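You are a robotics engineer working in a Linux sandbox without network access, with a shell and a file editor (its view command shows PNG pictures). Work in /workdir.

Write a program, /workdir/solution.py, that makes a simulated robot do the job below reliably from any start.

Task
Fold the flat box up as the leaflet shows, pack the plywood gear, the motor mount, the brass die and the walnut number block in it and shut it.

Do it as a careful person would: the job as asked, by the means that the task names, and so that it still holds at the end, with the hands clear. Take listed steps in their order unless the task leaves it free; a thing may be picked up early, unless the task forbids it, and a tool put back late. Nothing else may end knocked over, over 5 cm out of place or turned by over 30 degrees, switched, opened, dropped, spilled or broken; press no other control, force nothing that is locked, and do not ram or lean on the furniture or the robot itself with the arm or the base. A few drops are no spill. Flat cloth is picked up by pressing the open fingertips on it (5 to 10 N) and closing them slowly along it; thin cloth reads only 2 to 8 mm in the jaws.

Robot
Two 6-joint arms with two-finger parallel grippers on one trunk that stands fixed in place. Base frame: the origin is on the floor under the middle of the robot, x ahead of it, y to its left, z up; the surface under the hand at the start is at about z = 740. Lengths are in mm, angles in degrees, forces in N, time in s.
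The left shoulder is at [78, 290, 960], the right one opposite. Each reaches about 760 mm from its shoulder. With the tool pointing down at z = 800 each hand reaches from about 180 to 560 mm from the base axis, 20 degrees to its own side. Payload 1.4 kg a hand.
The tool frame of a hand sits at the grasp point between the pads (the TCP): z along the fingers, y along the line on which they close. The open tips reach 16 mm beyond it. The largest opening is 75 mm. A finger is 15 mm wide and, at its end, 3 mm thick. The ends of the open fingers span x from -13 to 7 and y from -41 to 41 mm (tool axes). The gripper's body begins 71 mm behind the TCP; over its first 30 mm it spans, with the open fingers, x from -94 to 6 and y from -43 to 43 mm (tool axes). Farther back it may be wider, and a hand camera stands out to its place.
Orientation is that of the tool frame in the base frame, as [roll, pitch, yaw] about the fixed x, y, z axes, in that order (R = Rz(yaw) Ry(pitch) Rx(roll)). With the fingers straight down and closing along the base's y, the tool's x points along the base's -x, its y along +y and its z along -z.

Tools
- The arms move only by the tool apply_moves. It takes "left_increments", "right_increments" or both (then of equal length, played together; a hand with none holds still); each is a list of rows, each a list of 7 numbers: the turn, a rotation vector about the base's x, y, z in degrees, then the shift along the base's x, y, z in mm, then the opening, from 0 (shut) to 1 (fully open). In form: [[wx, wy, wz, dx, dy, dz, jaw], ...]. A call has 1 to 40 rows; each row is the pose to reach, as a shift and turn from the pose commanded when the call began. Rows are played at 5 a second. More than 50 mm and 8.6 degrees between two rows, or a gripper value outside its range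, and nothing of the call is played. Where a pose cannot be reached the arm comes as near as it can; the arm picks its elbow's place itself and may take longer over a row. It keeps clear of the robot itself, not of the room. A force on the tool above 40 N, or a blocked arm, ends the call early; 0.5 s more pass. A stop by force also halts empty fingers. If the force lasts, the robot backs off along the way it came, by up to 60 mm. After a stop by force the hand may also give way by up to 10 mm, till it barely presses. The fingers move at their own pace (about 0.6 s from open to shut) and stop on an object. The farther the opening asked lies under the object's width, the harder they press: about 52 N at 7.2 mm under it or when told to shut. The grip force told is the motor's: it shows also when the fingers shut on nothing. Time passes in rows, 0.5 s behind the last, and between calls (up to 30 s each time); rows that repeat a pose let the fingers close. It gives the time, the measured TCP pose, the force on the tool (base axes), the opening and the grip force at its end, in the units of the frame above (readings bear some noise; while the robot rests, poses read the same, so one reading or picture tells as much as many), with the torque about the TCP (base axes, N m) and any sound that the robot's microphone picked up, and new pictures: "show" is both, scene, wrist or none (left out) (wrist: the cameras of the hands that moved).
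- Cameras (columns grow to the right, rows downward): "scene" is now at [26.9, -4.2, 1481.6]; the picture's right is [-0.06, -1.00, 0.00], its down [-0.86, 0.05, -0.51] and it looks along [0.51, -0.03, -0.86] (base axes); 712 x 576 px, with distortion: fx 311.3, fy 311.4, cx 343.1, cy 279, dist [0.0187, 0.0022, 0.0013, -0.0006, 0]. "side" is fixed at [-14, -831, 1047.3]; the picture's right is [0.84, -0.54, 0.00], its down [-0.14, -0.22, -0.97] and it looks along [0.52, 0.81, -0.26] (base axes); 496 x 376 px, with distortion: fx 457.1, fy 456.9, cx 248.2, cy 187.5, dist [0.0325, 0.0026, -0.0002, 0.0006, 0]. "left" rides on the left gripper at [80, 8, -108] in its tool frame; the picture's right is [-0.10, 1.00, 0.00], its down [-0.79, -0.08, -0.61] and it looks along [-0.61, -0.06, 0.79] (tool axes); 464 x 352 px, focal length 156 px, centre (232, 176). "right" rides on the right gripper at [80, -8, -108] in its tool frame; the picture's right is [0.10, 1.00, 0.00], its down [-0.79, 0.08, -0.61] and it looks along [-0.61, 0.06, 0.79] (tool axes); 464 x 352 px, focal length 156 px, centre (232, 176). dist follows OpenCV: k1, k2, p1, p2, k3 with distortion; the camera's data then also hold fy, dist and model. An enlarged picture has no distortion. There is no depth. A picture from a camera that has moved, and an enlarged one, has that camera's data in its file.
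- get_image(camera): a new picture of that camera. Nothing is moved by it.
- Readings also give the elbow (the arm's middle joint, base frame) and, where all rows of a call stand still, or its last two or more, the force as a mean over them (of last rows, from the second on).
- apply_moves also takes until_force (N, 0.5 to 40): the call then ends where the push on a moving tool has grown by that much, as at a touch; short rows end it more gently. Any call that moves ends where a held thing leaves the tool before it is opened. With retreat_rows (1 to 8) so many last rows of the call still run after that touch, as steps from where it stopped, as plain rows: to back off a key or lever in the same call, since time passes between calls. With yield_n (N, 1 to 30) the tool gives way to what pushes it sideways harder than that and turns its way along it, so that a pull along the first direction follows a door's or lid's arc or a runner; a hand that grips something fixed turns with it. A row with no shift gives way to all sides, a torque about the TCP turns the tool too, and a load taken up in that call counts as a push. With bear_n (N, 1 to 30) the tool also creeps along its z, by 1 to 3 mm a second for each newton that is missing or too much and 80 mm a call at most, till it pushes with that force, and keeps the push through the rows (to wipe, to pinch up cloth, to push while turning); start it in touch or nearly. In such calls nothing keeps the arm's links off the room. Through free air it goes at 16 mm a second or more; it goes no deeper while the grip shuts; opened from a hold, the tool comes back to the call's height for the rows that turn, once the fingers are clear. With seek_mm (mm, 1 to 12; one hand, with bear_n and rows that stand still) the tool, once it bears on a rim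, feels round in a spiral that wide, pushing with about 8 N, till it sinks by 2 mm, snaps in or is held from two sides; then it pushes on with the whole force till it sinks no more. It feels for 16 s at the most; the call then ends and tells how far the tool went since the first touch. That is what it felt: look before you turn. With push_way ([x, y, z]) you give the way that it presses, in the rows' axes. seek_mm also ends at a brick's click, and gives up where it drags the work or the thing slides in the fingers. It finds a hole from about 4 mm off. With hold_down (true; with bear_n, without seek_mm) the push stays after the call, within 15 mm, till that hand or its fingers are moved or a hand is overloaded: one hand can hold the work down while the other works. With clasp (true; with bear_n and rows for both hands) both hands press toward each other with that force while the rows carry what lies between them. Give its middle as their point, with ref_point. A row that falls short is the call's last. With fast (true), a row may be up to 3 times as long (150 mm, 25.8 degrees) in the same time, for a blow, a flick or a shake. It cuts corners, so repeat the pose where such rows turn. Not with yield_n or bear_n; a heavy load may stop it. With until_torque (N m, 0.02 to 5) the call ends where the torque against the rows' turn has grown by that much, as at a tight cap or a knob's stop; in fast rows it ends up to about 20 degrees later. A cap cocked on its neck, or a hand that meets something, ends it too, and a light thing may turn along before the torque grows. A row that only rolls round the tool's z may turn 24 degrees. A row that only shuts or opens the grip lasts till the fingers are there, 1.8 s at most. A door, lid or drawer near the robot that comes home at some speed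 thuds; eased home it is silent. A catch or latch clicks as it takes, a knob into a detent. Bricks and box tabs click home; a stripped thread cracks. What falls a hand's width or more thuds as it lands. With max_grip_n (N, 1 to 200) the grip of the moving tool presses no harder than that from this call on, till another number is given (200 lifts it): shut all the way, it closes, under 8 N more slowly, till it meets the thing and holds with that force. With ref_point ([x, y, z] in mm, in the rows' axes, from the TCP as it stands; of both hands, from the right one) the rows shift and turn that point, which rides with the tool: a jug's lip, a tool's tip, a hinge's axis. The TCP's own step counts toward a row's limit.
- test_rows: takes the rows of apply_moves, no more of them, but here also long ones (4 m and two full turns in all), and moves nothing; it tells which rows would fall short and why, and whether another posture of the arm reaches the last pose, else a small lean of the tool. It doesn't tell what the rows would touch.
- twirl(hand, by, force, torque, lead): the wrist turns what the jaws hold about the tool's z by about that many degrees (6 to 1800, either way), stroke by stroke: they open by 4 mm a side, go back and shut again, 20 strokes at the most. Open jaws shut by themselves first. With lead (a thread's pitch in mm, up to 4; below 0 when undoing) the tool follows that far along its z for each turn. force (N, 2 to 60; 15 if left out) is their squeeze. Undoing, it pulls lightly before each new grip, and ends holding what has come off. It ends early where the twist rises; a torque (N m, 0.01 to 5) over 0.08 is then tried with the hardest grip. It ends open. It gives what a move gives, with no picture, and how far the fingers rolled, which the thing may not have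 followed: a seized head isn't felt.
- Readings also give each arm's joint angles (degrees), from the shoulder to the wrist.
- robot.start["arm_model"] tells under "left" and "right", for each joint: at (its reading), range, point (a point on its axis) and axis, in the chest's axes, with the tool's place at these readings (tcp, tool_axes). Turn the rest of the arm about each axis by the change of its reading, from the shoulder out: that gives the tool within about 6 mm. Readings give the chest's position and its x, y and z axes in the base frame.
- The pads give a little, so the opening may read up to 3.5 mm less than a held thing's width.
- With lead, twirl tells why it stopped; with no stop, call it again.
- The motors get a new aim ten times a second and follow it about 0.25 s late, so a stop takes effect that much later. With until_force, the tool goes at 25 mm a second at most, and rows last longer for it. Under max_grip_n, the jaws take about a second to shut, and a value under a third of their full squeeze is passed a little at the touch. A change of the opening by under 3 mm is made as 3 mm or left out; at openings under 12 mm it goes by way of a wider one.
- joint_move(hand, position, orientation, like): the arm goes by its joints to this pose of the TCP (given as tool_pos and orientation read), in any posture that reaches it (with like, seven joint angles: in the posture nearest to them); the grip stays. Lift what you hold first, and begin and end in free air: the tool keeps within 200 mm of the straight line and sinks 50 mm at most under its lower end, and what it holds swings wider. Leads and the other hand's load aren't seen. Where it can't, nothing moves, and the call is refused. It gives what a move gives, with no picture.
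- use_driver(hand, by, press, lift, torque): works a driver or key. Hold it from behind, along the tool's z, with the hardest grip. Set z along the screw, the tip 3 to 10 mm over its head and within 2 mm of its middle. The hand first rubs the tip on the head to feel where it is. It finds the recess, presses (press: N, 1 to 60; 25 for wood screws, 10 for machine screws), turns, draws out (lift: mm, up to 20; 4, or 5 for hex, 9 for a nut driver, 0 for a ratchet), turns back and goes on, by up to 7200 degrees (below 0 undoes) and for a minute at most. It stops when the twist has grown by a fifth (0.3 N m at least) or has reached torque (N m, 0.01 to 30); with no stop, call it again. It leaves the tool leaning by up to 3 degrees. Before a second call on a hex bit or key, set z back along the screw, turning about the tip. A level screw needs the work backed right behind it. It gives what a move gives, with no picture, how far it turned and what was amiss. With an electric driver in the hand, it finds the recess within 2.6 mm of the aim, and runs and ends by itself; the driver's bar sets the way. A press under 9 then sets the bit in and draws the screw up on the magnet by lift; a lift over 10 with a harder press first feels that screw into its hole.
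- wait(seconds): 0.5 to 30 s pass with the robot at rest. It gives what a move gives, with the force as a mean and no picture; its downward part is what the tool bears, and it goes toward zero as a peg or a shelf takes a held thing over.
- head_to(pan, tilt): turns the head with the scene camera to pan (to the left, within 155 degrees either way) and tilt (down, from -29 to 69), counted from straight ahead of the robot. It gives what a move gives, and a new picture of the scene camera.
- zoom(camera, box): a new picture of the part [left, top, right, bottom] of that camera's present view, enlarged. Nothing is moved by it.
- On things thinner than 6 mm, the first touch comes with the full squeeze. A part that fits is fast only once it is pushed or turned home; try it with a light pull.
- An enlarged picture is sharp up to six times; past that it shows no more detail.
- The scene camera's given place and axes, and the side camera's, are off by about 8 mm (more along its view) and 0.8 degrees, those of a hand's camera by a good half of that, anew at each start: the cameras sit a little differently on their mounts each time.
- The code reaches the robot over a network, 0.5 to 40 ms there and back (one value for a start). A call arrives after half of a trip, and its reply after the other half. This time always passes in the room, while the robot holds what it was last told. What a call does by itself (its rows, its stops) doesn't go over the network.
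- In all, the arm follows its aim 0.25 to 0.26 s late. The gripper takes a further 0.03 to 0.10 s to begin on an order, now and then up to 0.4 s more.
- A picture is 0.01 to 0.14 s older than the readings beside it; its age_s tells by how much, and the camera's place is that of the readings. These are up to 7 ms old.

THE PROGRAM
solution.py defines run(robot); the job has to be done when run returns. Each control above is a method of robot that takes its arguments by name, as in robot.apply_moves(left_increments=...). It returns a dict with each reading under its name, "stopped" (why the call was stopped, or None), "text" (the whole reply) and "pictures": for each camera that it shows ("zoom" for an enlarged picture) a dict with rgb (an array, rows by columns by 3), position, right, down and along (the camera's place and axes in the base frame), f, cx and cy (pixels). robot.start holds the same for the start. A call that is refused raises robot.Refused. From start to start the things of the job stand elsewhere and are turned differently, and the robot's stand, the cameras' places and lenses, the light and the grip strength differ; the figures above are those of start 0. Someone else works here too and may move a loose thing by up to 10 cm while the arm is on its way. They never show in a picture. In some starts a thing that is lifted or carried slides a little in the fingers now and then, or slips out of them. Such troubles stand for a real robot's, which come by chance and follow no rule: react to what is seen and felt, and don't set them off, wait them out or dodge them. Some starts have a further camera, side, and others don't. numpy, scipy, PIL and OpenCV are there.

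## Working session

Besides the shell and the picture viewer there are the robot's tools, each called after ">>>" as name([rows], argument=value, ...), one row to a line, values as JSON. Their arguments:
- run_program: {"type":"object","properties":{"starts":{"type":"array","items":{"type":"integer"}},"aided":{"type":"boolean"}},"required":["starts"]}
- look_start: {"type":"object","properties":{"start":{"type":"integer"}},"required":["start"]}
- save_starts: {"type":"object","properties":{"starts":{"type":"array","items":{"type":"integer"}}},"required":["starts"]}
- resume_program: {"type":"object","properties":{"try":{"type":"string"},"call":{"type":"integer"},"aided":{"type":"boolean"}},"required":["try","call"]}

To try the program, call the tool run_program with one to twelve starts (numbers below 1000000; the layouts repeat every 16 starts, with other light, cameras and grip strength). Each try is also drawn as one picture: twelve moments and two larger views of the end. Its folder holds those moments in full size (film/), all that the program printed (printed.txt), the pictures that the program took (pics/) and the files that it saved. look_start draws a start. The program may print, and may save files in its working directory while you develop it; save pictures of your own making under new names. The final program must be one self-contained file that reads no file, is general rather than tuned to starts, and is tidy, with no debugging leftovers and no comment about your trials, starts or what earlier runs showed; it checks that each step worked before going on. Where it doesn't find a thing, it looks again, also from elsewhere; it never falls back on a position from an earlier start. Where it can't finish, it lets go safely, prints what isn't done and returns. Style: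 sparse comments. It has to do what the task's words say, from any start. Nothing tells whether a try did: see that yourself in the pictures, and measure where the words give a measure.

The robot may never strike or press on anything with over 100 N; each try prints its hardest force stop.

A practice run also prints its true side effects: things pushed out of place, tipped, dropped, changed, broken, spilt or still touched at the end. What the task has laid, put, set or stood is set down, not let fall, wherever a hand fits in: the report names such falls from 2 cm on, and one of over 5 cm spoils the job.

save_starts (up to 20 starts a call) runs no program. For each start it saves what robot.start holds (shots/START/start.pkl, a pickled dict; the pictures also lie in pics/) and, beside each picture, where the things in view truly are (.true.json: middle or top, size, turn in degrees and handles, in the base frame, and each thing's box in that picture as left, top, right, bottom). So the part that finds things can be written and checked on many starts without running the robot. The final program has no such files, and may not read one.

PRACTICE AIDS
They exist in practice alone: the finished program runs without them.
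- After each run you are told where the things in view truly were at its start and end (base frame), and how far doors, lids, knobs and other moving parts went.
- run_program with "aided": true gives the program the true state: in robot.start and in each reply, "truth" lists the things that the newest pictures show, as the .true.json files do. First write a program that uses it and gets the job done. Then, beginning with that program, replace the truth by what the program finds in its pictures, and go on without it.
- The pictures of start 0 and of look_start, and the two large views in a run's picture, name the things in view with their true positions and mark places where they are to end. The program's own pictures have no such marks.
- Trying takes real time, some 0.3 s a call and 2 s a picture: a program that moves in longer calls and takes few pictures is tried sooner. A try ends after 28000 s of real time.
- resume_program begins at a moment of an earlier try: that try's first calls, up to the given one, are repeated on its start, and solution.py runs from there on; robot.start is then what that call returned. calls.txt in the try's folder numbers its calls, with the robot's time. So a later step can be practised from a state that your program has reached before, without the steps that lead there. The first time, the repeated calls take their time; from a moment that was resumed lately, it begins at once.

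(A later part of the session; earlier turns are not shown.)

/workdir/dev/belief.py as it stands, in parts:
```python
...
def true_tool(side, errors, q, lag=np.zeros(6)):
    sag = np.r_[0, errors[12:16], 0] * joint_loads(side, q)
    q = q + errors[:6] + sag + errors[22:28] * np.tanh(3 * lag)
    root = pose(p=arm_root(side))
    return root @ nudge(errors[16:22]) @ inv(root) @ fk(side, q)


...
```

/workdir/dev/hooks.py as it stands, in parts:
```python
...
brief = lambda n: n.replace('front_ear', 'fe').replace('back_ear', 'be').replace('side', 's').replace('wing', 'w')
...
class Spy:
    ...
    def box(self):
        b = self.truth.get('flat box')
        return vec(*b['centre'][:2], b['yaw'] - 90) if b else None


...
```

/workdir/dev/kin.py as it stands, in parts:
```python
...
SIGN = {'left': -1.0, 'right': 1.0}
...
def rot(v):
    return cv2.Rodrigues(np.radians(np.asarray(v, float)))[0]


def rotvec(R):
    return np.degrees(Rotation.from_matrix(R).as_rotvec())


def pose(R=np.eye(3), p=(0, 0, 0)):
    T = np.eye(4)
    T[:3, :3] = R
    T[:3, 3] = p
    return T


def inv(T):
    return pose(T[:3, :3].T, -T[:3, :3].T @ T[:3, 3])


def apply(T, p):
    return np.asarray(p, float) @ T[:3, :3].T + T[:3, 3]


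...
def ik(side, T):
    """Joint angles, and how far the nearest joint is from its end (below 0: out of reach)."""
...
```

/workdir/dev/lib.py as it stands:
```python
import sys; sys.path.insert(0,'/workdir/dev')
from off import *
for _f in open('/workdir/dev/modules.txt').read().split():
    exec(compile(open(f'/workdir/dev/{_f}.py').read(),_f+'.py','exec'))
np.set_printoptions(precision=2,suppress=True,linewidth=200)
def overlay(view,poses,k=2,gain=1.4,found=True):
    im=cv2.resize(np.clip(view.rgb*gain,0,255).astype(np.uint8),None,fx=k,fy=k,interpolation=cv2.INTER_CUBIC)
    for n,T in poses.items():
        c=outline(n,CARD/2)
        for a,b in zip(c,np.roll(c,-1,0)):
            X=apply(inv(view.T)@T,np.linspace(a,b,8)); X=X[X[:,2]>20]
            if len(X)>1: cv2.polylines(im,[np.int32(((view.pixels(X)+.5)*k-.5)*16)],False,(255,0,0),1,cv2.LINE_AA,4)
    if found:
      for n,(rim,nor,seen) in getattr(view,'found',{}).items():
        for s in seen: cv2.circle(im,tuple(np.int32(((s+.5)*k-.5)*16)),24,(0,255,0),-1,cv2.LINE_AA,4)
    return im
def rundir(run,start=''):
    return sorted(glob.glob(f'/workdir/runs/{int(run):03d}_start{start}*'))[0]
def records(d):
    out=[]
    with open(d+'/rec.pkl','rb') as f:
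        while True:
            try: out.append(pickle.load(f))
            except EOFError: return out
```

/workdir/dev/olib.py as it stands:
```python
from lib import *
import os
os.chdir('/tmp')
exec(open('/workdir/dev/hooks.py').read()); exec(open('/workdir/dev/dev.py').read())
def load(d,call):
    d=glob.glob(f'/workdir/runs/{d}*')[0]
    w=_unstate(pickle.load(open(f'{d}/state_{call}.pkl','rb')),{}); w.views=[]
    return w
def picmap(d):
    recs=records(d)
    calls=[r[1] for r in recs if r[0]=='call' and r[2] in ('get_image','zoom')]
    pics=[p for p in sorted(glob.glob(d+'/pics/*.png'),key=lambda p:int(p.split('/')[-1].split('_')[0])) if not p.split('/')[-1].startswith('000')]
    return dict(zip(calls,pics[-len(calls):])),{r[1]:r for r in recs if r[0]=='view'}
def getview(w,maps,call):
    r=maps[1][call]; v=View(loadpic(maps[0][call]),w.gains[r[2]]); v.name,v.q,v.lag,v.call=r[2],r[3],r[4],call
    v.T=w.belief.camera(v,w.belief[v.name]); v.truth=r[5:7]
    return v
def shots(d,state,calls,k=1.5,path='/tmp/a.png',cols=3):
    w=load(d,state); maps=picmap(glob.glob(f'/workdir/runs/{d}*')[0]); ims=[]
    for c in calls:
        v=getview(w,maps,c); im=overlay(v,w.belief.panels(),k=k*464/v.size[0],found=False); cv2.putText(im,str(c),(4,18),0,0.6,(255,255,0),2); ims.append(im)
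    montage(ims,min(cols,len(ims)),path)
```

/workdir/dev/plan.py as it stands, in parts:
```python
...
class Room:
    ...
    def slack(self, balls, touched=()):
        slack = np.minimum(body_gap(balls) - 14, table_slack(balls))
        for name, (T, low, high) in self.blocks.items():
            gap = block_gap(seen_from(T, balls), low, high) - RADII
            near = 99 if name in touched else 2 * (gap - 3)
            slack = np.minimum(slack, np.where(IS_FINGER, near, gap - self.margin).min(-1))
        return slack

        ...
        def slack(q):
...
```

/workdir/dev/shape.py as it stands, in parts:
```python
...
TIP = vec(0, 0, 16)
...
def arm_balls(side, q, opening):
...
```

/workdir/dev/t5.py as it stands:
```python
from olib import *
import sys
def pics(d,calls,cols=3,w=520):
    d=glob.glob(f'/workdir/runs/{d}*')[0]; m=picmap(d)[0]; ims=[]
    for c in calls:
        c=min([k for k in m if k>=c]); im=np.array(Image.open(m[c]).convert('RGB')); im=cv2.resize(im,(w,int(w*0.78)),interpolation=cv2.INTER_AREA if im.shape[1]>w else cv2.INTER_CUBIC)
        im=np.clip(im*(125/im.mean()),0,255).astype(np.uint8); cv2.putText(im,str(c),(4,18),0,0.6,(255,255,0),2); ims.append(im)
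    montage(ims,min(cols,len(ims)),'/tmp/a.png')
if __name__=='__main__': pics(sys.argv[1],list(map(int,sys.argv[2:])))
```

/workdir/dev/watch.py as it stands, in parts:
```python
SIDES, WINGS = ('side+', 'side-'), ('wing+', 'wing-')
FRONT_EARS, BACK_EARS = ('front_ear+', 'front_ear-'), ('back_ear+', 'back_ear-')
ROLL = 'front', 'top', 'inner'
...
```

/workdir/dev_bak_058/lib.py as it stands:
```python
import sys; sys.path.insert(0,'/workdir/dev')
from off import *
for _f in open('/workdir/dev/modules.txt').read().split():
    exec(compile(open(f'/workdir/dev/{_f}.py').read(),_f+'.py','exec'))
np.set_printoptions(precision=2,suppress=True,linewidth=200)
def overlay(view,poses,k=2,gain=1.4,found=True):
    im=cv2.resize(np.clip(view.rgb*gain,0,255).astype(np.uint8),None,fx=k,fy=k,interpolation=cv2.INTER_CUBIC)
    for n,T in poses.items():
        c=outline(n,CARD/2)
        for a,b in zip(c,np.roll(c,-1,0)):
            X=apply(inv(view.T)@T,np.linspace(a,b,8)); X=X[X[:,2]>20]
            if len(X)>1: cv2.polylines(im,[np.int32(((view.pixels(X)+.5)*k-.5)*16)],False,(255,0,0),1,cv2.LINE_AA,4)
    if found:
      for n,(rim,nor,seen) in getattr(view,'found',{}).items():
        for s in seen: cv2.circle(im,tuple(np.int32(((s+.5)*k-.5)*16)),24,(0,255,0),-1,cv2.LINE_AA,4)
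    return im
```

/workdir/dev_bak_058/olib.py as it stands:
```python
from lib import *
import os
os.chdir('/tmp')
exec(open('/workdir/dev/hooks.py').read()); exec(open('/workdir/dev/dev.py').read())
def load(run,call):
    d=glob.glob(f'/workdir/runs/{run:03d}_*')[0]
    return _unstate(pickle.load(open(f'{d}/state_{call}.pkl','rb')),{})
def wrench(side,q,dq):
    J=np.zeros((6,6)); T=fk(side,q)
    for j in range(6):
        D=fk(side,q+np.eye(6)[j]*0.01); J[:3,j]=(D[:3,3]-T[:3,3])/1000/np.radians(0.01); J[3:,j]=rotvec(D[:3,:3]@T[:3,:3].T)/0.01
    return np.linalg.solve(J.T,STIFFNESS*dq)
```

```bash
cd /workdir/dev; export OMP_NUM_THREADS=1 OPENBLAS_NUM_THREADS=1; cat > t6.py <<'E'
from olib import *
def show(d,click,n=7):
    d=glob.glob(f'/workdir/runs/{d}*')[0]
    states=sorted(int(re.findall(r'(\d+).pkl',f)[0]) for f in glob.glob(d+'/state_*.pkl'))
    w=load(d.split('/')[-1],min([s for s in states if s>=click]))
    out=[];last={}
    for r in records(d):
        if r[0]=='view' and r[1]<=click: box=r[6]; ang=r[5]; vc=r[1]
        if r[0]!='call' or r[2]!='apply_moves' or r[1]>click: continue
        _,k,name,a,rep,before=r
        for side in SIGN:
            rows=a.get(side+'_increments')
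            if not rows or k<click-25: continue
            q=np.delete(np.array(rep[side+'_joint angles']),2)
            l=np.array(rows[-1]); C=pose(rot(l[:3])@before[side][:3,:3],before[side][:3,3]+l[3:6])
            T=inv(w.belief.box())@true_tool(side,w.belief[side],q,q-ik(side,C)[0]); wd=rep[side+'_gripper_width']
            if wd>3: last['pinch']='pinch w%.1f g%.0f %s'%(wd,rep[side+'_grip_force'],apply(T,TIP).round().astype(int))
            elif k>click-n and rep[side+'_contact_force'][2]>5: out.append('%s F%.0f'%(apply(T,TIP).round().astype(int),rep[side+'_contact_force'][2])); z=T[:3,2]
    print(d[-7:],last['pinch'],{brief(n):round(ang[n]) for n in ROLL+SIDES+FRONT_EARS},'z',z.round(1),' '.join(out))
for d,c in [('076_start40',275),('076_start35',387),('076_start33',305),('076_start39',554),('076_start39',603)]+[('076_start%d'%s,c) for s,c in ((32,317),(33,354),(34,367),(36,353),(37,319),(38,380),(39,662),(42,427),(43,311))]: show(d,c)
E
python3 t6.py
```

```text
start40 pinch w8.2 g43 [78 50 26] {'front': 90, 'top': 58, 'inner': 121, 's+': 88, 's-': 88, 'fe+': 90, 'fe-': 90} z [ 0.4  0.2 -0.9] [ 75 -67  52] F13 [ 75 -67  51] F19 [ 75 -67  50] F22 [ 73 -65  47] F28 [ 73 -64  43] F28
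start35 pinch w8.1 g49 [79 44 25] {'front': 91, 'top': 58, 'inner': 122, 's+': 88, 's-': 88, 'fe+': 90, 'fe-': 90} z [ 0.3  0.2 -0.9] [ 76 -61  52] F14 [ 76 -61  50] F20 [ 74 -59  48] F24 [ 74 -59  47] F26 [ 73 -59  45] F29
start33 pinch w7.9 g51 [79 39 24] {'front': 91, 'top': 57, 'inner': 122, 's+': 88, 's-': 88, 'fe+': 90, 'fe-': 90} z [ 0.3  0.2 -0.9] [ 72 -53  50] F10 [ 72 -52  49] F14 [ 71 -52  48] F17
start39 pinch w10.4 g8 [77 49 17] {'front': 90, 'top': 69, 'inner': 110, 's+': 88, 's-': 88, 'fe+': 90, 'fe-': 90} z [ 0.   0.2 -1. ] [ 74 -67  52] F12 [ 74 -67  52] F22 [ 73 -65  50] F24 [ 73 -65  49] F28 [ 72 -63  44] F30
start39 pinch w11.6 g14 [78 39 27] {'front': 90, 'top': 69, 'inner': 108, 's+': 88, 's-': 88, 'fe+': 91, 'fe-': 91} z [ 0.   0.1 -1. ] [ 73 -66  52] F16 [ 73 -65  51] F22 [ 71 -64  50] F25 [ 71 -63  48] F28 [ 70 -62  44] F31
start32 pinch w10.4 g6 [77 50 23] {'front': 90, 'top': 57, 'inner': 120, 's+': 88, 's-': 88, 'fe+': 90, 'fe-': 90} z [ 0.4 -0.  -0.9] [ 75 -65  53] F16 [ 73 -65  50] F21 [ 73 -64  48] F26
start33 pinch w9.7 g5 [76 46  2] {'front': 90, 'top': 60, 'inner': 119, 's+': 88, 's-': 88, 'fe+': 90, 'fe-': 90} z [ 0.   0.2 -1. ] [ 72 -67  50] F14 [ 72 -65  47] F20 [ 70 -64  44] F23
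start34 pinch w9.9 g2 [78 55 22] {'front': 90, 'top': 69, 'inner': 110, 's+': 88, 's-': 88, 'fe+': 90, 'fe-': 90} z [ 0.2  0.1 -1. ] [ 70 -50  48] F11 [ 70 -50  47] F15
start36 pinch w10.3 g5 [77 52 23] {'front': 90, 'top': 58, 'inner': 120, 's+': 88, 's-': 88, 'fe+': 90, 'fe-': 90} z [ 0.   0.1 -1. ] [ 73 -66  53] F16 [ 71 -65  50] F21
start37 pinch w9.5 g4 [79 51 24] {'front': 90, 'top': 58, 'inner': 120, 's+': 88, 's-': 88, 'fe+': 90, 'fe-': 90} z [ 0.2  0.1 -1. ] [ 76 -66  53] F15 [ 72 -64  47] F21
start38 pinch w9.8 g6 [78 46 25] {'front': 90, 'top': 58, 'inner': 120, 's+': 88, 's-': 88, 'fe+': 90, 'fe-': 90} z [ 0.4 -0.  -0.9] [ 72 -68  49] F12 [ 71 -68  47] F19 [ 69 -66  42] F24
start39 pinch w75.0 g0 [72 43 29] {'front': 90, 'top': 75, 'inner': 105, 's+': 89, 's-': 89, 'fe+': 90, 'fe-': 90} z [ 0.2  0.2 -1. ] [ 74 -62  52] F21 [ 73 -62  51] F24 [ 71 -60  49] F26 [ 71 -60  46] F28 [ 70 -59  45] F31 [ 75 -62  53] F10
start42 pinch w9.1 g8 [77 53 22] {'front': 90, 'top': 60, 'inner': 119, 's+': 88, 's-': 88, 'fe+': 90, 'fe-': 90} z [ 0.4  0.3 -0.8] [ 75 -55  50] F13 [ 73 -53  46] F21 [ 71 -53  44] F23 [ 71 -52  42] F25
start43 pinch w9.5 g4 [79 56  7] {'front': 90, 'top': 60, 'inner': 120, 's+': 88, 's-': 88, 'fe+': 90, 'fe-': 90} z [ 0.3  0.1 -0.9] [ 75 -62  52] F13 [ 74 -61  50] F20 [ 73 -61  49] F24
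```

```bash
cd /workdir/dev; export OMP_NUM_THREADS=1 OPENBLAS_NUM_THREADS=1; python3 lg.py 076_start34 371 | cut -c1-200 | head -40; echo ====; python3 lg.py 076_start37 | cut -c1-200 | head -70
```

```text
374 t794 s373 prise flap R 15 15 x377 R locT MISHAP the is not as it was ['prise', 'arrive'] settle for ('flap',) m380 g3 front 89/90 flap 6/0!? s+ 87/89 be- 68/66
390 t819 no way for [ prise flap ]
390 t819 relocate prise flap  places 16s [(118, 10), (117, 10), (112, 10), (112, 10)]
391 t819 transfer block L -0 6 False @393 L block [609. 47.] e2,13,1 @401 L block [426. 149.] e3,9,1
402 t860 s390 carry [400. 0.] 74.0 R 16 27 m408 g0 flap -0/0 be- 66/66
411 t880 s410 prise flap R 16 16 m416 g0 flap 16/17 s+ 91/90
419 t896 s418 prise flap R 16 16 m424 g0 flap 36/34
427 t910 s426 bend flap R 12 8 m432 g0 flap 82/81
435 t931 s434 prise wing+ R 6 6 m440 g1 w+ 18/20
445 t951 s444 prise wing+ R 10 6 m450 g1 w+ 31/30
455 t972 s454 bend wing+ R 7 7 m460 g0 w+ 82/83
463 t998 s462 prise wing- R 16 16 m468 g1 w+ 84/83 w- 18/20
473 t1015 s472 prise wing- R 16 16 m478 g1 w- 34/34
483 t1034 s482 bend wing- R 14 14 m488 g0 w- 83/84
491 t1058 s490 sweep back_ear- R 7 22 m500 g1 front 90/90 fe- 83/90! be- 85/83 w- 85/84
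505 t1092 s504 lift back R 6 18 m515 g0 back 11/13 lid 1/12! flap 70/70 fe- 85/90!
518 t1121 no way for [ sweep back ]
518 t1121 relocate sweep back  places 4s []
520 t1121 no way for [ sweep back ]
520 t1121 relocate sweep back  places 4s []
522 t1121 no way for [ sweep back ]
522 t1121 relocate sweep back  places 4s []
524 t1121 no way for [ sweep back ]
524 t1121 relocate sweep back  places 4s []
526 t1121 no way for [ sweep back ]
526 t1121 relocate sweep back  places 5s []
528 t1121 no way for [ sweep back ]
528 t1121 relocate sweep back  STAGE MISHAP Trouble there is no place where the hands can get at the ['fold_up', 'relocate', 'relocate']
TROUBLE there is no place where the hands can get at the [ persist call fold_up relocate relocate ]
end 1159.6 { front : 90 top : 79 inner : 100 fe- : 90 s- : 89 fe+ : 90 s+ : 90 back : 13 be- : 83 lid : -1 flap : 70 w- : 84 be+ : 86 w+ : 82} 
====
 locT
46 t105 surveyed 384 -143 32 e-8 -7 -1.6 | leaflet 477 -295 gear 505 84 mount 682 172 die 734 42 block 597 111 8018 559 187
47 t105 s46 prise side+ R 15 15 m53 g0 s+ 16/16
56 t135 s55 prise side+ R 15 15 m61 g0 s+ 29/29
64 t148 s63 prise side+ R 16 16 m69 g0 s+ 43/43
72 t161 s71 bend side+ R 14 14 m77 g0 s+ 85/83
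80 t182 s79 prise side- R 15 15 m85 g0 s- 3/1
88 t196 s87 prise side- R 15 15 m93 g1 s- 11/11
98 t213 s97 prise side- R 15 15 m103 g0 s- 26/28
106 t229 s105 prise side- R 17 17 m111 g0 s- 40/39
114 t242 s113 bend side- R 14 14 m119 g0 s+ 83/82 s- 84/83
121 t264 relocate prise top  places 52s [(137, 13), (87, 8), (87, 8), (85, 8)]
122 t264 transfer gear R 4 5 False @124 R gear [503. 82.] e-5,-11,0 @132 R gear [ 243. -491.] e-19,-4,0
133 t318 rake mount L 7 @135 L mount [690. 136.] e-2,-1,7 MISHAP the mount has been moved ['rake', 'close_in'] m137 g0
140 t331 rake mount L 9 @142 L mount [691. 117.] e-2,-14,-2 MISHAP the mount has been moved ['rake', 'close_in'] m144 g0
147 t341 rake mount L 10 @149 L mount [692. 115.] e-1,-16,-2 @151 L mount [670. 131.] e-1,-18,-2
152 t357 rake mount L 13 @154 L mount [670. 132.] e-1,-17,-2 @156 L mount [624. 168.] e0,-15,-2
157 t373 rake die L -2 @159 L die [735. 36.] e-4,-20,0 @161 L die [714. 50.] e-3,-17,0
162 t389 rake die L 6 @164 L die [714. 51.] e-3,-16,0 @166 L die [657. 33.] e-2,-14,0
167 t401 s121 carry [380. 0.] 80.0 L 16  m173 g0 s+ 80/79
176 t424 s175 prise top L 7 -1 m181 g0 top 6/6 inner 8/7
184 t441 s183 prise top L 7 -1 m189 g0 top 9/6 inner 12/15
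192 t454 s191 sweep back_ear+ R 15 30 m201 g0 s+ 78/78 be+ 89/84!
204 t488 s203 sweep back_ear- R 12 27 m213 g0 s- 79/78 be- 87/86
216 t519 s215 sweep front_ear+ L 15 31 m226 g0 fe+ 87/85
229 t554 s228 sweep front_ear- L 11 17 m238 g0 s- 76/75 fe- 89/85
241 t585 s240 straighten side+ L 16 16 m245 g0 s+ 84/84 fe- 86/85
248 t602 s247 straighten side- R 11 11 m252 g0 s- 84/84
255 t616 s254 roll front L -7 1 >> 319 heard: click, click m323 g0 front 90/90 top 78/79 inner 101/100 s+ 89/89 s- 90/89 fe- 87/90
326 t698 s325 prise flap R 14 14 m332 g1 flap 16/18
337 t721 s336 prise flap R 15 15 m343 g1 flap 36/35
349 t742 s348 bend flap R 15 7 m354 g0 flap 73/71
357 t766 s356 prise wing+ R 9 9 m362 g2 w+ 9/3!
370 t790 s369 prise wing+ R 7 7 m376 g1 w+ 6/4
381 t816 s380 prise wing+ R 3 3 settle for ('wing+',) m386 g3 top 76/79 w+ 10/5!?
395 t846 s394 prise wing+ R 4 4 m400 g1 w+ 7/5
405 t870 s404 prise wing+ R 0 0 m410 g2 top 74/79!
417 t897 s416 prise wing- R 16 16 m422 g1 w+ 5/6
427 t920 s426 prise wing- R 16 16 m432 g1 w- 10/9
437 t939 s436 prise wing- R 16 16 m442 g1 be+ 89/83! w- 22/24
447 t959 s446 prise wing- R 16 16 m452 g0 be+ 89/83! w- 37/38
455 t974 s454 bend wing- R 13 13 m460 g0 front 83/90! top 72/79! inner 99/100 be+ 89/83! w- 84/84
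463 t996 no way for [ prise wing+ ]
463 t996 relocate prise wing+  places 11s [(64, 5), (62, 5), (54, 5), (48, 3)]
464 t996 s463 carry [400. 0.] 74.0 L 16 26 m469 g1 front 85/90! top 71/79! s+ 95/90! be+ 89/83! w- 85/84
474 t1024 s473 prise wing+ R 13 13 m480 g1 front 89/90 top 73/79! be+ 89/83! w+ 15/16
485 t1048 s484 prise wing+ R 15 15 m490 g2 top 75/79 inner 107/100! flap 72/70 s+ 93/90 be+ 89/83! w+ 26/26
497 t1072 s496 bend wing+ R 15 7 m502 g0 inner 107/100! s+ 92/90 be+ 89/83! w+ 70/69
505 t1097 s504 bend wing+ R 17 9 m510 g0 inner 107/100! be+ 89/83! w+ 83/83
513 t1118 s512 lift back R 6 18 m523 g0 inner 107/100! back 10/13 lid 1/12! flap 67/67
526 t1150 no way for [ sweep back ]
526 t1150 relocate sweep back  places 4s []
528 t1150 no way for [ sweep back ]
528 t1150 relocate sweep back  places 4s []
530 t1150 no way for [ sweep back ]
530 t1150 relocate sweep back  places 3s []
532 t1150 no way for [ sweep back ]
532 t1150 relocate sweep back  places 4s []
534 t1150 no way for [ sweep back ]
534 t1150 relocate sweep back  places 4s []
536 t1150 no way for [ sweep back ]
536 t1150 relocate sweep back  STAGE MISHAP Trouble there is no place where the hands can get at the ['fold_up', 'relocate', 'relocate']
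TROUBLE there is no place where the hands can get at the [ persist call fold_up relocate relocate ]
end 1188.3 { back : 13 be+ : 84 s+ : 89 lid : -1 w+ : 83 fe+ : 90 be- : 85 s- : 89 front : 90 top : 79 w- : 84 flap : 67 fe- : 90 inner : 100} 
```

```bash
cd /workdir/dev; export OMP_NUM_THREADS=1 OPENBLAS_NUM_THREADS=1; cat > t7.py <<'E'
from olib import *
d=glob.glob('/workdir/runs/076_start41')[0]
w=load('076_start41',27)
for n,b in w.room.blocks.items(): print(n,b[0][:3,3].round(),rotvec(b[0][:3,:3]).round(),b[1].round(),b[2].round())
for r in records(d):
    if r[0]=='call' and r[2]=='apply_moves' and (r[1]<9 or 24<r[1]<32 or r[4]['stopped']):
        rep=r[4]
        for s in SIGN:
            if s+'_increments' in r[3]:
                q=np.delete(np.array(rep[s+'_joint angles']),2); b=arm_balls(s,q,0)
                print(r[1],s,len(r[3][s+'_increments']),np.round(rep[s+'_tool_pos']),q.round(),np.round(rep[s+'_contact_force']),(rep['stopped'] or '')[:20],'slack',round(w.room.slack(b)),'elbow',np.round(rep[s+'_elbow']))
E
python3 t7.py; python3 t5.py 076_start41 1 24 28 29 30 31
```

```text
wall 0 [ 645. -623.    0.] [  0.   0. -44.] [    0. -2000.     0.] [ 500. 2000. 2500.]
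wall 1 [505. 523.   0.] [ 0.  0. 46.] [    0. -2000.     0.] [ 500. 2000. 2500.]
wall 3 [-570. -590.    0.] [  -0.   -0. -134.] [    0. -2000.     0.] [ 500. 2000. 2500.]
leaflet [ 444. -445.  740.] [  36.  -66. -107.] [-210.    0. -150.] [210. 335.   0.]
plywood gear [577. -74. 740.] [ 0.  0. 60.] [-26. -26.   0.] [26. 26. 18.]
motor mount [379.   3. 740.] [ 0.  0. 96.] [-28. -20.   0.] [28. 20. 16.]
brass die [ 498. -114.  740.] [ 0.  0. 60.] [-17. -17.   0.] [17. 17. 16.]
walnut number block [469. -37. 740.] [  0.   0. 154.] [-29. -18.   0.] [29. 18. 18.]
thing 8009 [ -67. -770.  740.] [ 0.  0. 45.] [-39. -27.  -0.] [39. 27. 28.]
thing 9009 [522.  88. 740.] [ 0.  0. 56.] [-52. -22.  -0.] [52. 22. 28.]
1 left 27 [ 146.  556. 1124.] [-71. -18.  91.  69.  90.  -0.] [1. 0. 2.]  slack 86 elbow [  40.  243. 1211.]
2 right 17 [ 145. -548. 1146.] [-71. -21.  89.  69.  90.   3.] [ 1.  0. -2.]  slack 87 elbow [  36. -230. 1207.]
5 left 2 [ 146.  556. 1125.] [-71. -18.  91.  69.  90.  -0.] [0. 1. 0.]  slack 86 elbow [  40.  242. 1211.]
6 right 11 [ 282. -516.  843.] [-46.  17. 117.  39.  96.  37.] [-0.  0.  2.]  slack 88 elbow [ 127. -368. 1213.]
8 right 11 [ 460. -245.  840.] [-2. 37. 90. 51. 80. 64.] [-4. -0.  0.]  slack 52 elbow [ 239. -306. 1171.]
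26 right 14 [ 154. -546. 1144.] [-70. -20.  88.  70.  90.   4.] [ 1.  2. -2.]  slack 86 elbow [  36. -235. 1209.]
27 left 40 [ 255.  525. 1077.] [-51. -13.  97.  62.  81. -22.] [-2. -4. -1.] stopped in row 13 (l slack 107 elbow [  36.  271. 1218.]
31 left 11 [ 146.  553. 1129.] [-71. -18.  90.  69.  90.  -1.] [ 1.  0. -1.]  slack 85 elbow [  39.  240. 1210.]
58 left 25 [ 290.  481. 1100.] [-42.  -7.  85.  75.  91.  30.] [-3. -8.  2.] stopped in row 9 (le slack 105 elbow [  53.  293. 1222.]
89 left 21 [ 290.  491. 1069.] [-48. -14. 101.  59.  80.  22.] [ 0. -1. -2.] stopped in row 8 (le slack 105 elbow [  31.  268. 1216.]
120 left 27 [ 283.  488. 1102.] [-40.  -7.  84.  76.  98.  30.] [-1. -6.  1.] stopped in row 10 (l slack 105 elbow [  53.  293. 1222.]
152 left 25 [ 285.  492. 1090.] [-43. -11.  92.  67.  92.  22.] [-3. -4.  2.] stopped in row 9 (le slack 104 elbow [  38.  280. 1219.]
183 left 28 [ 266.  507. 1109.] [-40.  -8.  85.  73.  97. -10.] [-1. -2.  0.] stopped in row 10 (l slack 85 elbow [  47.  289. 1221.]
215 left 23 [ 267.  511. 1080.] [-47. -12.  96.  64.  84. -15.] [-2. -5. -0.] stopped in row 10 (l slack 99 elbow [  36.  274. 1218.]
217 left 10 [ 290.  474. 1066.] [-38. -10.  95.  67.  86. -12.] [-0. -2.  0.] stopped in row 4 (le slack 90 elbow [  41.  285. 1220.]
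```

View /tmp/a.png

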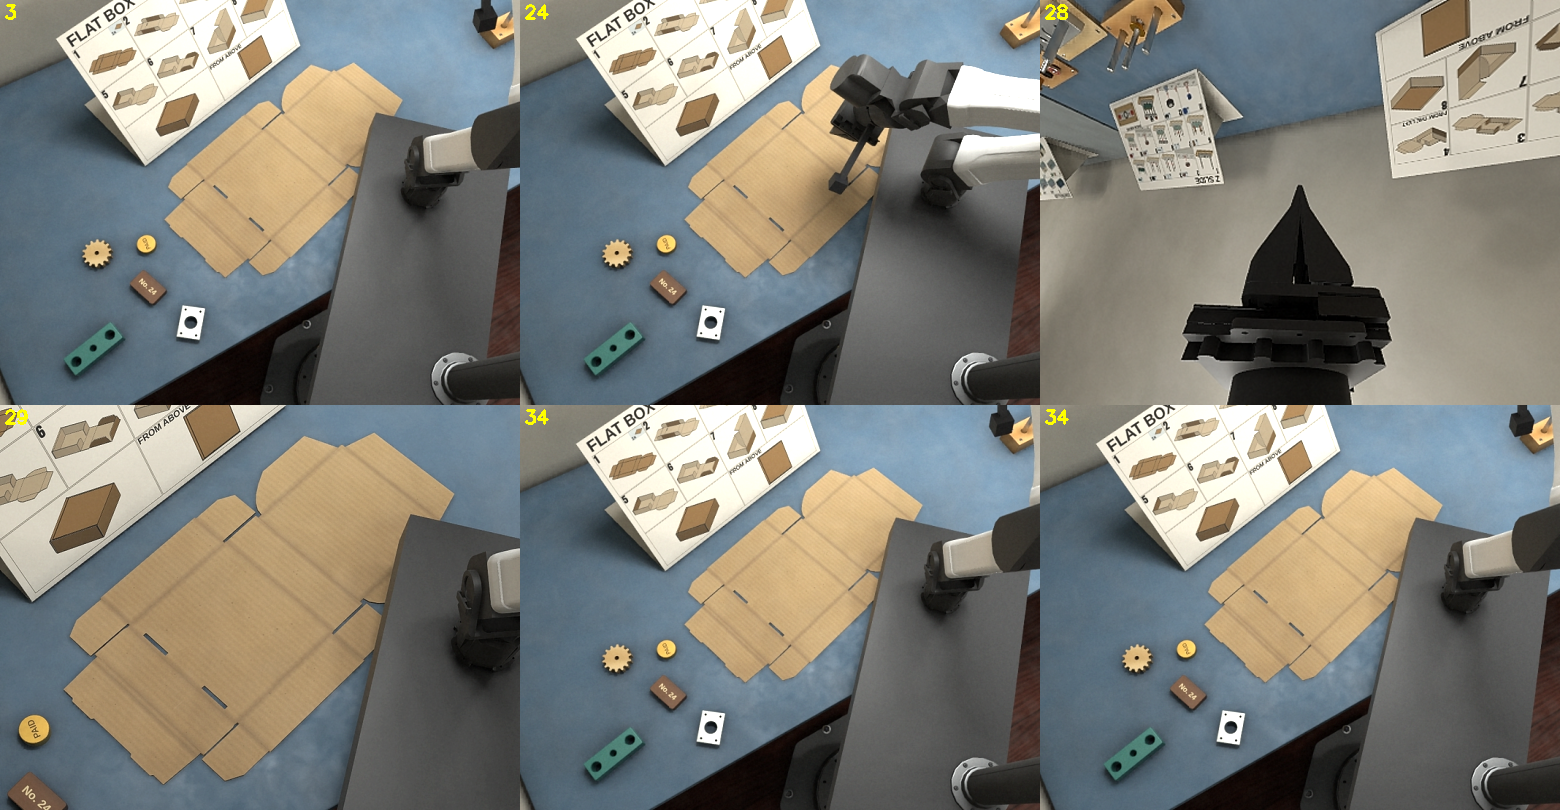

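```bash
cd /workdir/dev; cat survey.py; cat belief.py
```

```text
PARTS = {'plywood gear': vec(51, 51, 18), 'motor mount': vec(56, 40, 16), 'brass die': vec(34, 34, 16),
         'walnut number block': vec(58, 36, 18)}
ROUND = 'plywood gear', 'brass die'
# Ranges of tint and hue.
PART_COLOURS = {'plywood gear': (0.3, 0.8, -0.045, 0.035), 'motor mount': (-0.18, 0.25, -0.05, 0.06),
                'brass die': (0.5, 1.6, 0.04, 0.2), 'walnut number block': (0.35, 1.1, -0.17, -0.045)}
LEAFLET, LEAFLET_SLOPE = vec(420, 335), 63


def find_table(views):
    """The table's top as a block, with x pointing away from the robot, and the walls at its other edges."""
    grid = plan_grid((450, 0), 1100, 5, TABLE_Z)
    px = views[-1].project(grid)
    table, inside = views[-1].sample(np.max([view.table for view in views], 0), px) > 0.5, views[-1].inside(px)
    labels = ndimage.label(ndimage.binary_opening(table, iterations=2))[0]
    table = (labels > 0) & (np.bincount(labels.ravel())[labels] > 200)
    rim = table & ~ndimage.binary_erosion(table)
    points, clear = grid[rim], ndimage.binary_erosion(inside, iterations=3)[rim]
    ways = turns(2, np.arange(0, 360, 0.5))[:, :, 0]
    reach = points @ ways.T
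    ends = np.quantile(reach, 0.995, 0)
    support = (np.abs(reach[clear] - ends + 3) < 6).sum(0)
    sides = support.reshape(4, -1).sum(0).argmax() + 180 * np.arange(4)
    sides = np.roll(sides, 2 - ends[sides].argmin())
    T = pose(rz(sides[0] / 2), (0, 0, TABLE_Z))
    walls = {'wall %d' % k: (pose(rz(i / 2), ways[i] * (ends[i] + 150 * (support[i] < 20))), vec(0, -2000, 0), vec(500, 2000, 2500))
             for k, i in enumerate(sides) if k != 2}
    return (T, np.r_[-ends[sides[2:]], -500], np.r_[ends[sides[:2]], 500]), walls


def find_leaflet(views, table):
    """The leaflet leans away from the robot. Gives it as a block, and the share of its outline that shows."""
    view = views[-1]
    blue = np.max([v.table for v in views], 0)
    bright = np.median(view.light[view.table > 0.5]) * 1.2
    paper = np.max([between(v.tint, -0.05, 0.3, 0.06) * (v.light > bright) for v in views], 0) * (1 - blue)
    half = LEAFLET[0] / 2
    rim = np.array([(x, 0, 0, -1) for x in np.linspace(-half, half, 22)[1:-1]]
                   + [(s * half, y, s, 0) for s in (-1, 1) for y in np.arange(10, 160, 20)])

    def scores(places, heading, off):
        R = rz(heading - 90) @ rx(LEAFLET_SLOPE)
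        inner, outer = (view.project(places[..., None, :] + (rim[:, :2] + k * rim[:, 2:]) @ R[:, :2].T) for k in (-off, off))
        return (view.sample(paper, inner) * (0.1 + view.sample(blue, outer)) - view.sample(blue, inner)).mean(-1)

    best = 0, np.degrees(np.arctan2(table[0][1, 0], table[0][0, 0])), 600, -100
    for span, cell, turn in ((500, 12, 25), (15, 3, 5)):
        grid, middle, best = plan_grid(best[2:], span, cell, TABLE_Z).reshape(-1, 3), best[1], (-np.inf,)
        for heading in middle + np.linspace(-turn, turn, 11):
            score = scores(grid, heading, cell + 3)
            best = max(best, (score.max(), heading, *grid[score.argmax(), :2]))
    T = pose(rz(best[1] - 90) @ rx(LEAFLET_SLOPE), (*best[2:], TABLE_Z))
    return (T, vec(-half, 0, -150), vec(half, LEAFLET[1], 0)), best[0]


def find_things(view, table, known, height=28):
    """Low blocks round the small, coloured things on the table, apart from the outlines that are known."""
    mask = np.zeros(view.size[::-1], np.uint8)
    for corners in known:
        view.fill(mask, corners, 1)
    grid = plan_grid((450, 0), 900, 3, TABLE_Z)
    px = view.project(grid)
    coloured = ((np.abs(view.tint) > 0.25) | (view.hue > 0.1)) * (1 - view.table)
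    foot, top = (ndimage.binary_fill_holes(view.sample(coloured, view.project(grid + z * UP)) > 0.5) for z in (0, height - 4))
    foot &= (block_gap(apply(inv(table[0]), grid), *table[1:]) < -10) & ~ndimage.binary_dilation(view.sample(mask, px), iterations=5)
    labels = ndimage.label(ndimage.binary_opening(foot & top, iterations=3))[0]
    things = []
    for number, window in enumerate(ndimage.find_objects(labels), 1):
        centre, size, turn = cv2.minAreaRect(np.float32(grid[window][labels[window] == number][:, :2]))
        if max(size) < 190:
            half = vec(*size, 0) / 2 + (3, 3, 0)
            things.append((pose(rz(turn), (*centre, TABLE_Z)), -half, half + height * UP))
    return things


def top_of(block):
    T, low, high = block
    return apply(T, [(x, y, high[2]) for x, y in (low[:2], (high[0], low[1]), high[:2], (low[0], high[1]))])


def is_gone(view, block):
    """Whether the bare table shows where something lay."""
    T, low, high = block
    points = plan_grid((0, 0), 0.6 * high[:2], 3, high[2] / 2).reshape(-1, 3)
    return view.sample(view.table, view.project(apply(T, points))).mean() > 0.6


def part_face(name, points):
    """How much of its colour a part's top face has at these points of its own plane."""
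    x, y = np.abs(points[..., 0]), np.abs(points[..., 1])
    radius, half = np.hypot(x, y), PARTS[name] / 2
    if name == 'plywood gear':
        depth = np.minimum(22.4 + 3.2 * np.clip(2 * np.cos(16 * np.arctan2(y, x)), -1, 1) - radius, radius - 4)
    elif name == 'brass die':
        depth = half[0] - radius
    else:
        depth = np.minimum(half[0] - x, half[1] - y)
        depth = np.minimum(depth, radius - 11 if name == 'motor mount' else np.maximum(np.maximum(x - 20, y - 5), 0.2))
    return np.clip(depth / 2 + 0.5, 0, 1)


def find_part(view, name, centre, span, floor=TABLE_Z):
    """The pose of a part's underside within span of a place, and how well it matches (1 at best)."""
    size, colours = PARTS[name], PART_COLOURS[name]
    like = between(view.tint, *colours[:2], 0.1) * between(view.hue, *colours[2:], 0.025)
    best = 0, 0, *centre[:2]
    step = {'plywood gear': 4.5, 'brass die': 180}.get(name, 12)
    yaws, lean = np.arange(0, 22 if name == 'plywood gear' else 180, step), np.zeros(2)
    for span, cell in ((span, 2), (6, 1)):
        patch = plan_grid((0, 0), np.hypot(*size[:2]) / 2 + 3, cell, 0)
        grid = plan_grid(best[2:], span + patch.max(), cell, floor + size[2])
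        px = view.project(grid)
        light = view.sample(view.light, px) + 1
        image = view.sample(like, px) * light / cv2.dilate(cv2.blur(light, (5, 5)), np.ones((24 // cell,) * 2, np.uint8))
        best = (-np.inf,)
        for yaw in yaws:
            top, *sides = (part_face(name, (patch - np.r_[k * lean, 0]) @ rz(yaw)) for k in (0, 0.3, 0.6, 0.9))
            template = np.float32(np.maximum(top, 0.4 * np.max(sides, 0)))
            score = cv2.matchTemplate(image, template, cv2.TM_CCOEFF_NORMED)
            score *= np.clip(cv2.matchTemplate(image, template, cv2.TM_CCORR) / template.sum() / 0.4, 0, 1)
            i, j = np.unravel_index(score.argmax(), score.shape)
            best = max(best, (score[i, j], yaw, *grid[i + len(patch) // 2, j + len(patch) // 2, :2]))
        ray = view.T[:3, 3] - (*best[2:], floor + size[2])
        yaws, lean = best[1] + np.linspace(-0.7, 0.7, 9) * step, ray[:2] / (ray[2] + size[2]) * size[2]
    return pose(rz(best[1]), (*best[2:], floor)), best[0]


OTHER = {'left': 'right', 'right': 'left'}
CAMERA_IN_TOOL = {'left': pose(rz(95.6) @ rx(-37.8), (80, 8, -108)),
                  'right': pose(rz(84.4) @ rx(-37.8), (80, -8, -108))}
# Joint zeros, camera mount, sag per N m, arm mount, play in the gears.
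ARM_SPREAD = np.r_[[2.0] * 6, [3.0] * 3, [0.4] * 3, 0.1, 0.15, 0.6, 1.0, [3.0] * 3, [0.5] * 3, [0.12] * 6]
ARM_MEAN = np.r_[np.zeros(12), 0.08, 0.08, 0.7, 1.0, np.zeros(6), [0.08] * 6]


def joint_loads(side, q):
    """Gravity's torque on each joint, roughly, less that of an ordinary posture."""
    shoulder, elbow, pitch, wrist, T = chain(side, q)
    Z = rz(SIGN[side] * q[0])
    across, bend = Z[:, 1], SIGN[side] * (Z @ ry(q[1] + q[2] + q[3]))[:, 0]
    masses = vec(1.2, 1.0, 0.45, 0.4, 0.65) * 0.00981
    centres = np.array([(shoulder + elbow) / 2, (elbow + pitch) / 2, (pitch + wrist) / 2, wrist,
                        wrist + 56 * T[:3, 2]])

    def torque(point, axis, first):
        arm = masses[first:] @ (centres[first:] - point)
        return arm[0] * axis[1] - arm[1] * axis[0]

    return vec(0, torque(shoulder, across, 0) - 8, torque(elbow, across, 1) - 5, torque(pitch, across, 2),
               torque(wrist, bend, 4), 0)


def true_tool(side, errors, q, lag=np.zeros(6)):
    sag = np.r_[0, errors[12:16], 0] * joint_loads(side, q)
    q = q + errors[:6] + sag + errors[22:28] * np.tanh(3 * lag)
    root = pose(p=arm_root(side))
    return root @ nudge(errors[16:22]) @ inv(root) @ fk(side, q)


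class Belief:
    """One Gaussian over the errors of arms and cameras, the box's place and its creases."""
    parts = {'left': slice(0, 28), 'right': slice(28, 56), 'scene': slice(56, 62), 'box': slice(62, 65),
             'creases': slice(65, 65 + len(CREASES))}

    def __init__(self):
        self.guess = {}
        self.x = np.r_[ARM_MEAN, ARM_MEAN, np.zeros(9 + len(CREASES))]
        self.P = np.diag(np.r_[ARM_SPREAD, ARM_SPREAD, 5, 5, 9, 0.7, 0.7, 0.7, 30, 30, 5,
                               np.full(len(CREASES), 0.02)] ** 2)

    def __getitem__(self, name):
        if name in CREASES:
            return self.x[65 + CREASES.index(name)]
        return self.x[self.parts[name]]

    def box(self):
        return box_pose(*self['box'])

    def angles(self):
        least = [-40 if 'ear' in name else -self['back'] if name == 'lid' else 0 for name in CREASES]
        return dict(zip(CREASES, np.maximum(self['creases'], least)))

    def panels(self):
        return panel_poses(self.box(), self.angles())

    def spread(self, name):
        i = 65 + CREASES.index(name)
        return np.sqrt(self.P[i, i])

    def expect(self, name, angle, spread):
        i = 65 + CREASES.index(name)
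        self.x[i] = self.guess[name] = angle
        self.P[i, :] = self.P[:, i] = 0
        self.P[i, i] = spread ** 2

    def vague(self):
        return [name for name in CREASES if self.spread(name) > 4]

    def sure(self):
        """The panels whose place is known."""
        return [name for name in PANELS if not hangs_from(name, self.vague())]

    def put_box(self, place, shift, turn):
        self.x[62:65] = place
        self.P[62:65, :] = self.P[:, 62:65] = 0
        self.loosen(shift, turn)

    def loosen(self, shift, turn):
        self.P[62:65, 62:65] += np.diag(vec(shift, shift, turn) ** 2)

    def camera(self, view, errors):
        if view.name == 'scene':
            return view.told @ nudge(errors)
        return true_tool(view.name, errors, view.q, view.lag) @ CAMERA_IN_TOOL[view.name] @ nudge(errors[6:12])

    def observe(self, view, names, reaches=(10, 6, 4, 3)):
        """Updates the belief with the box's outline in a picture. Gives the count of points that fit."""
        own = np.arange(len(self.x))[self.parts[view.name]]
        loose = [i for i in range(62, len(self.x)) if self.P[i, i] > 0.05 ** 2]
        n = len(self.x)
        jitter = vec(0.5, 0.5, 0.4, 0.1, 0.1, 0.1) * (0.3 if view.name == 'scene' else 1)
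        prior = np.zeros((n + 6, n + 6))
        prior[:n, :n], prior[n:, n:] = np.linalg.inv(self.P), np.diag(jitter ** -2)
        x0 = np.r_[self.x, np.zeros(6)]
        x = x0.copy()
        poses_at = lambda x: panel_poses(box_pose(*x[62:65]), dict(zip(CREASES, x[65:n])))
        for reach in reaches:
            mount = self.camera(view, x[own])
            view.T, poses = mount @ nudge(x[n:]), poses_at(x)
            found = match_rims(view, poses, reach, names)
            e = rim_errors(view, view.T, poses, found)
            J = np.zeros((len(e), n + 6))
            for k, d in enumerate(np.eye(6) * 0.01):
                J[:, n + k] = (rim_errors(view, view.T @ nudge(d), poses, found) - e) / 0.01
            for i, d in zip(own, np.eye(len(own)) * 0.01):
                D = inv(mount) @ self.camera(view, x[own] + d)
                J[:, i] = J[:, n:] @ np.r_[D[:3, 3], np.degrees([D[2, 1], D[0, 2], D[1, 0]])] / 0.01
            for i in loose:
                J[:, i] = (rim_errors(view, view.T, poses_at(x + np.eye(n + 6)[i] * 0.01), found) - e) / 0.01
            step = np.zeros(n + 6)
            for scale in np.geomspace(reach, max(reach / 3.5, 0.8), 6):
                w = 0.4 / max(reach / 3.5, 0.8) ** 2 / (1 + ((e + J @ step) / scale) ** 2) ** 2
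                H = J.T @ (J * w[:, None]) + prior
                step = -np.linalg.solve(H, J.T @ (w * e) + prior @ (x - x0))
            x += step
        view.T, view.found = self.camera(view, x[own]) @ nudge(x[n:]), found
        view.surprise = (x - x0) @ prior @ (x - x0)
        self.x, self.P = x[:n], np.linalg.inv(H)[:n, :n]
        return int((np.abs(e + J @ step) < 1).sum())
```

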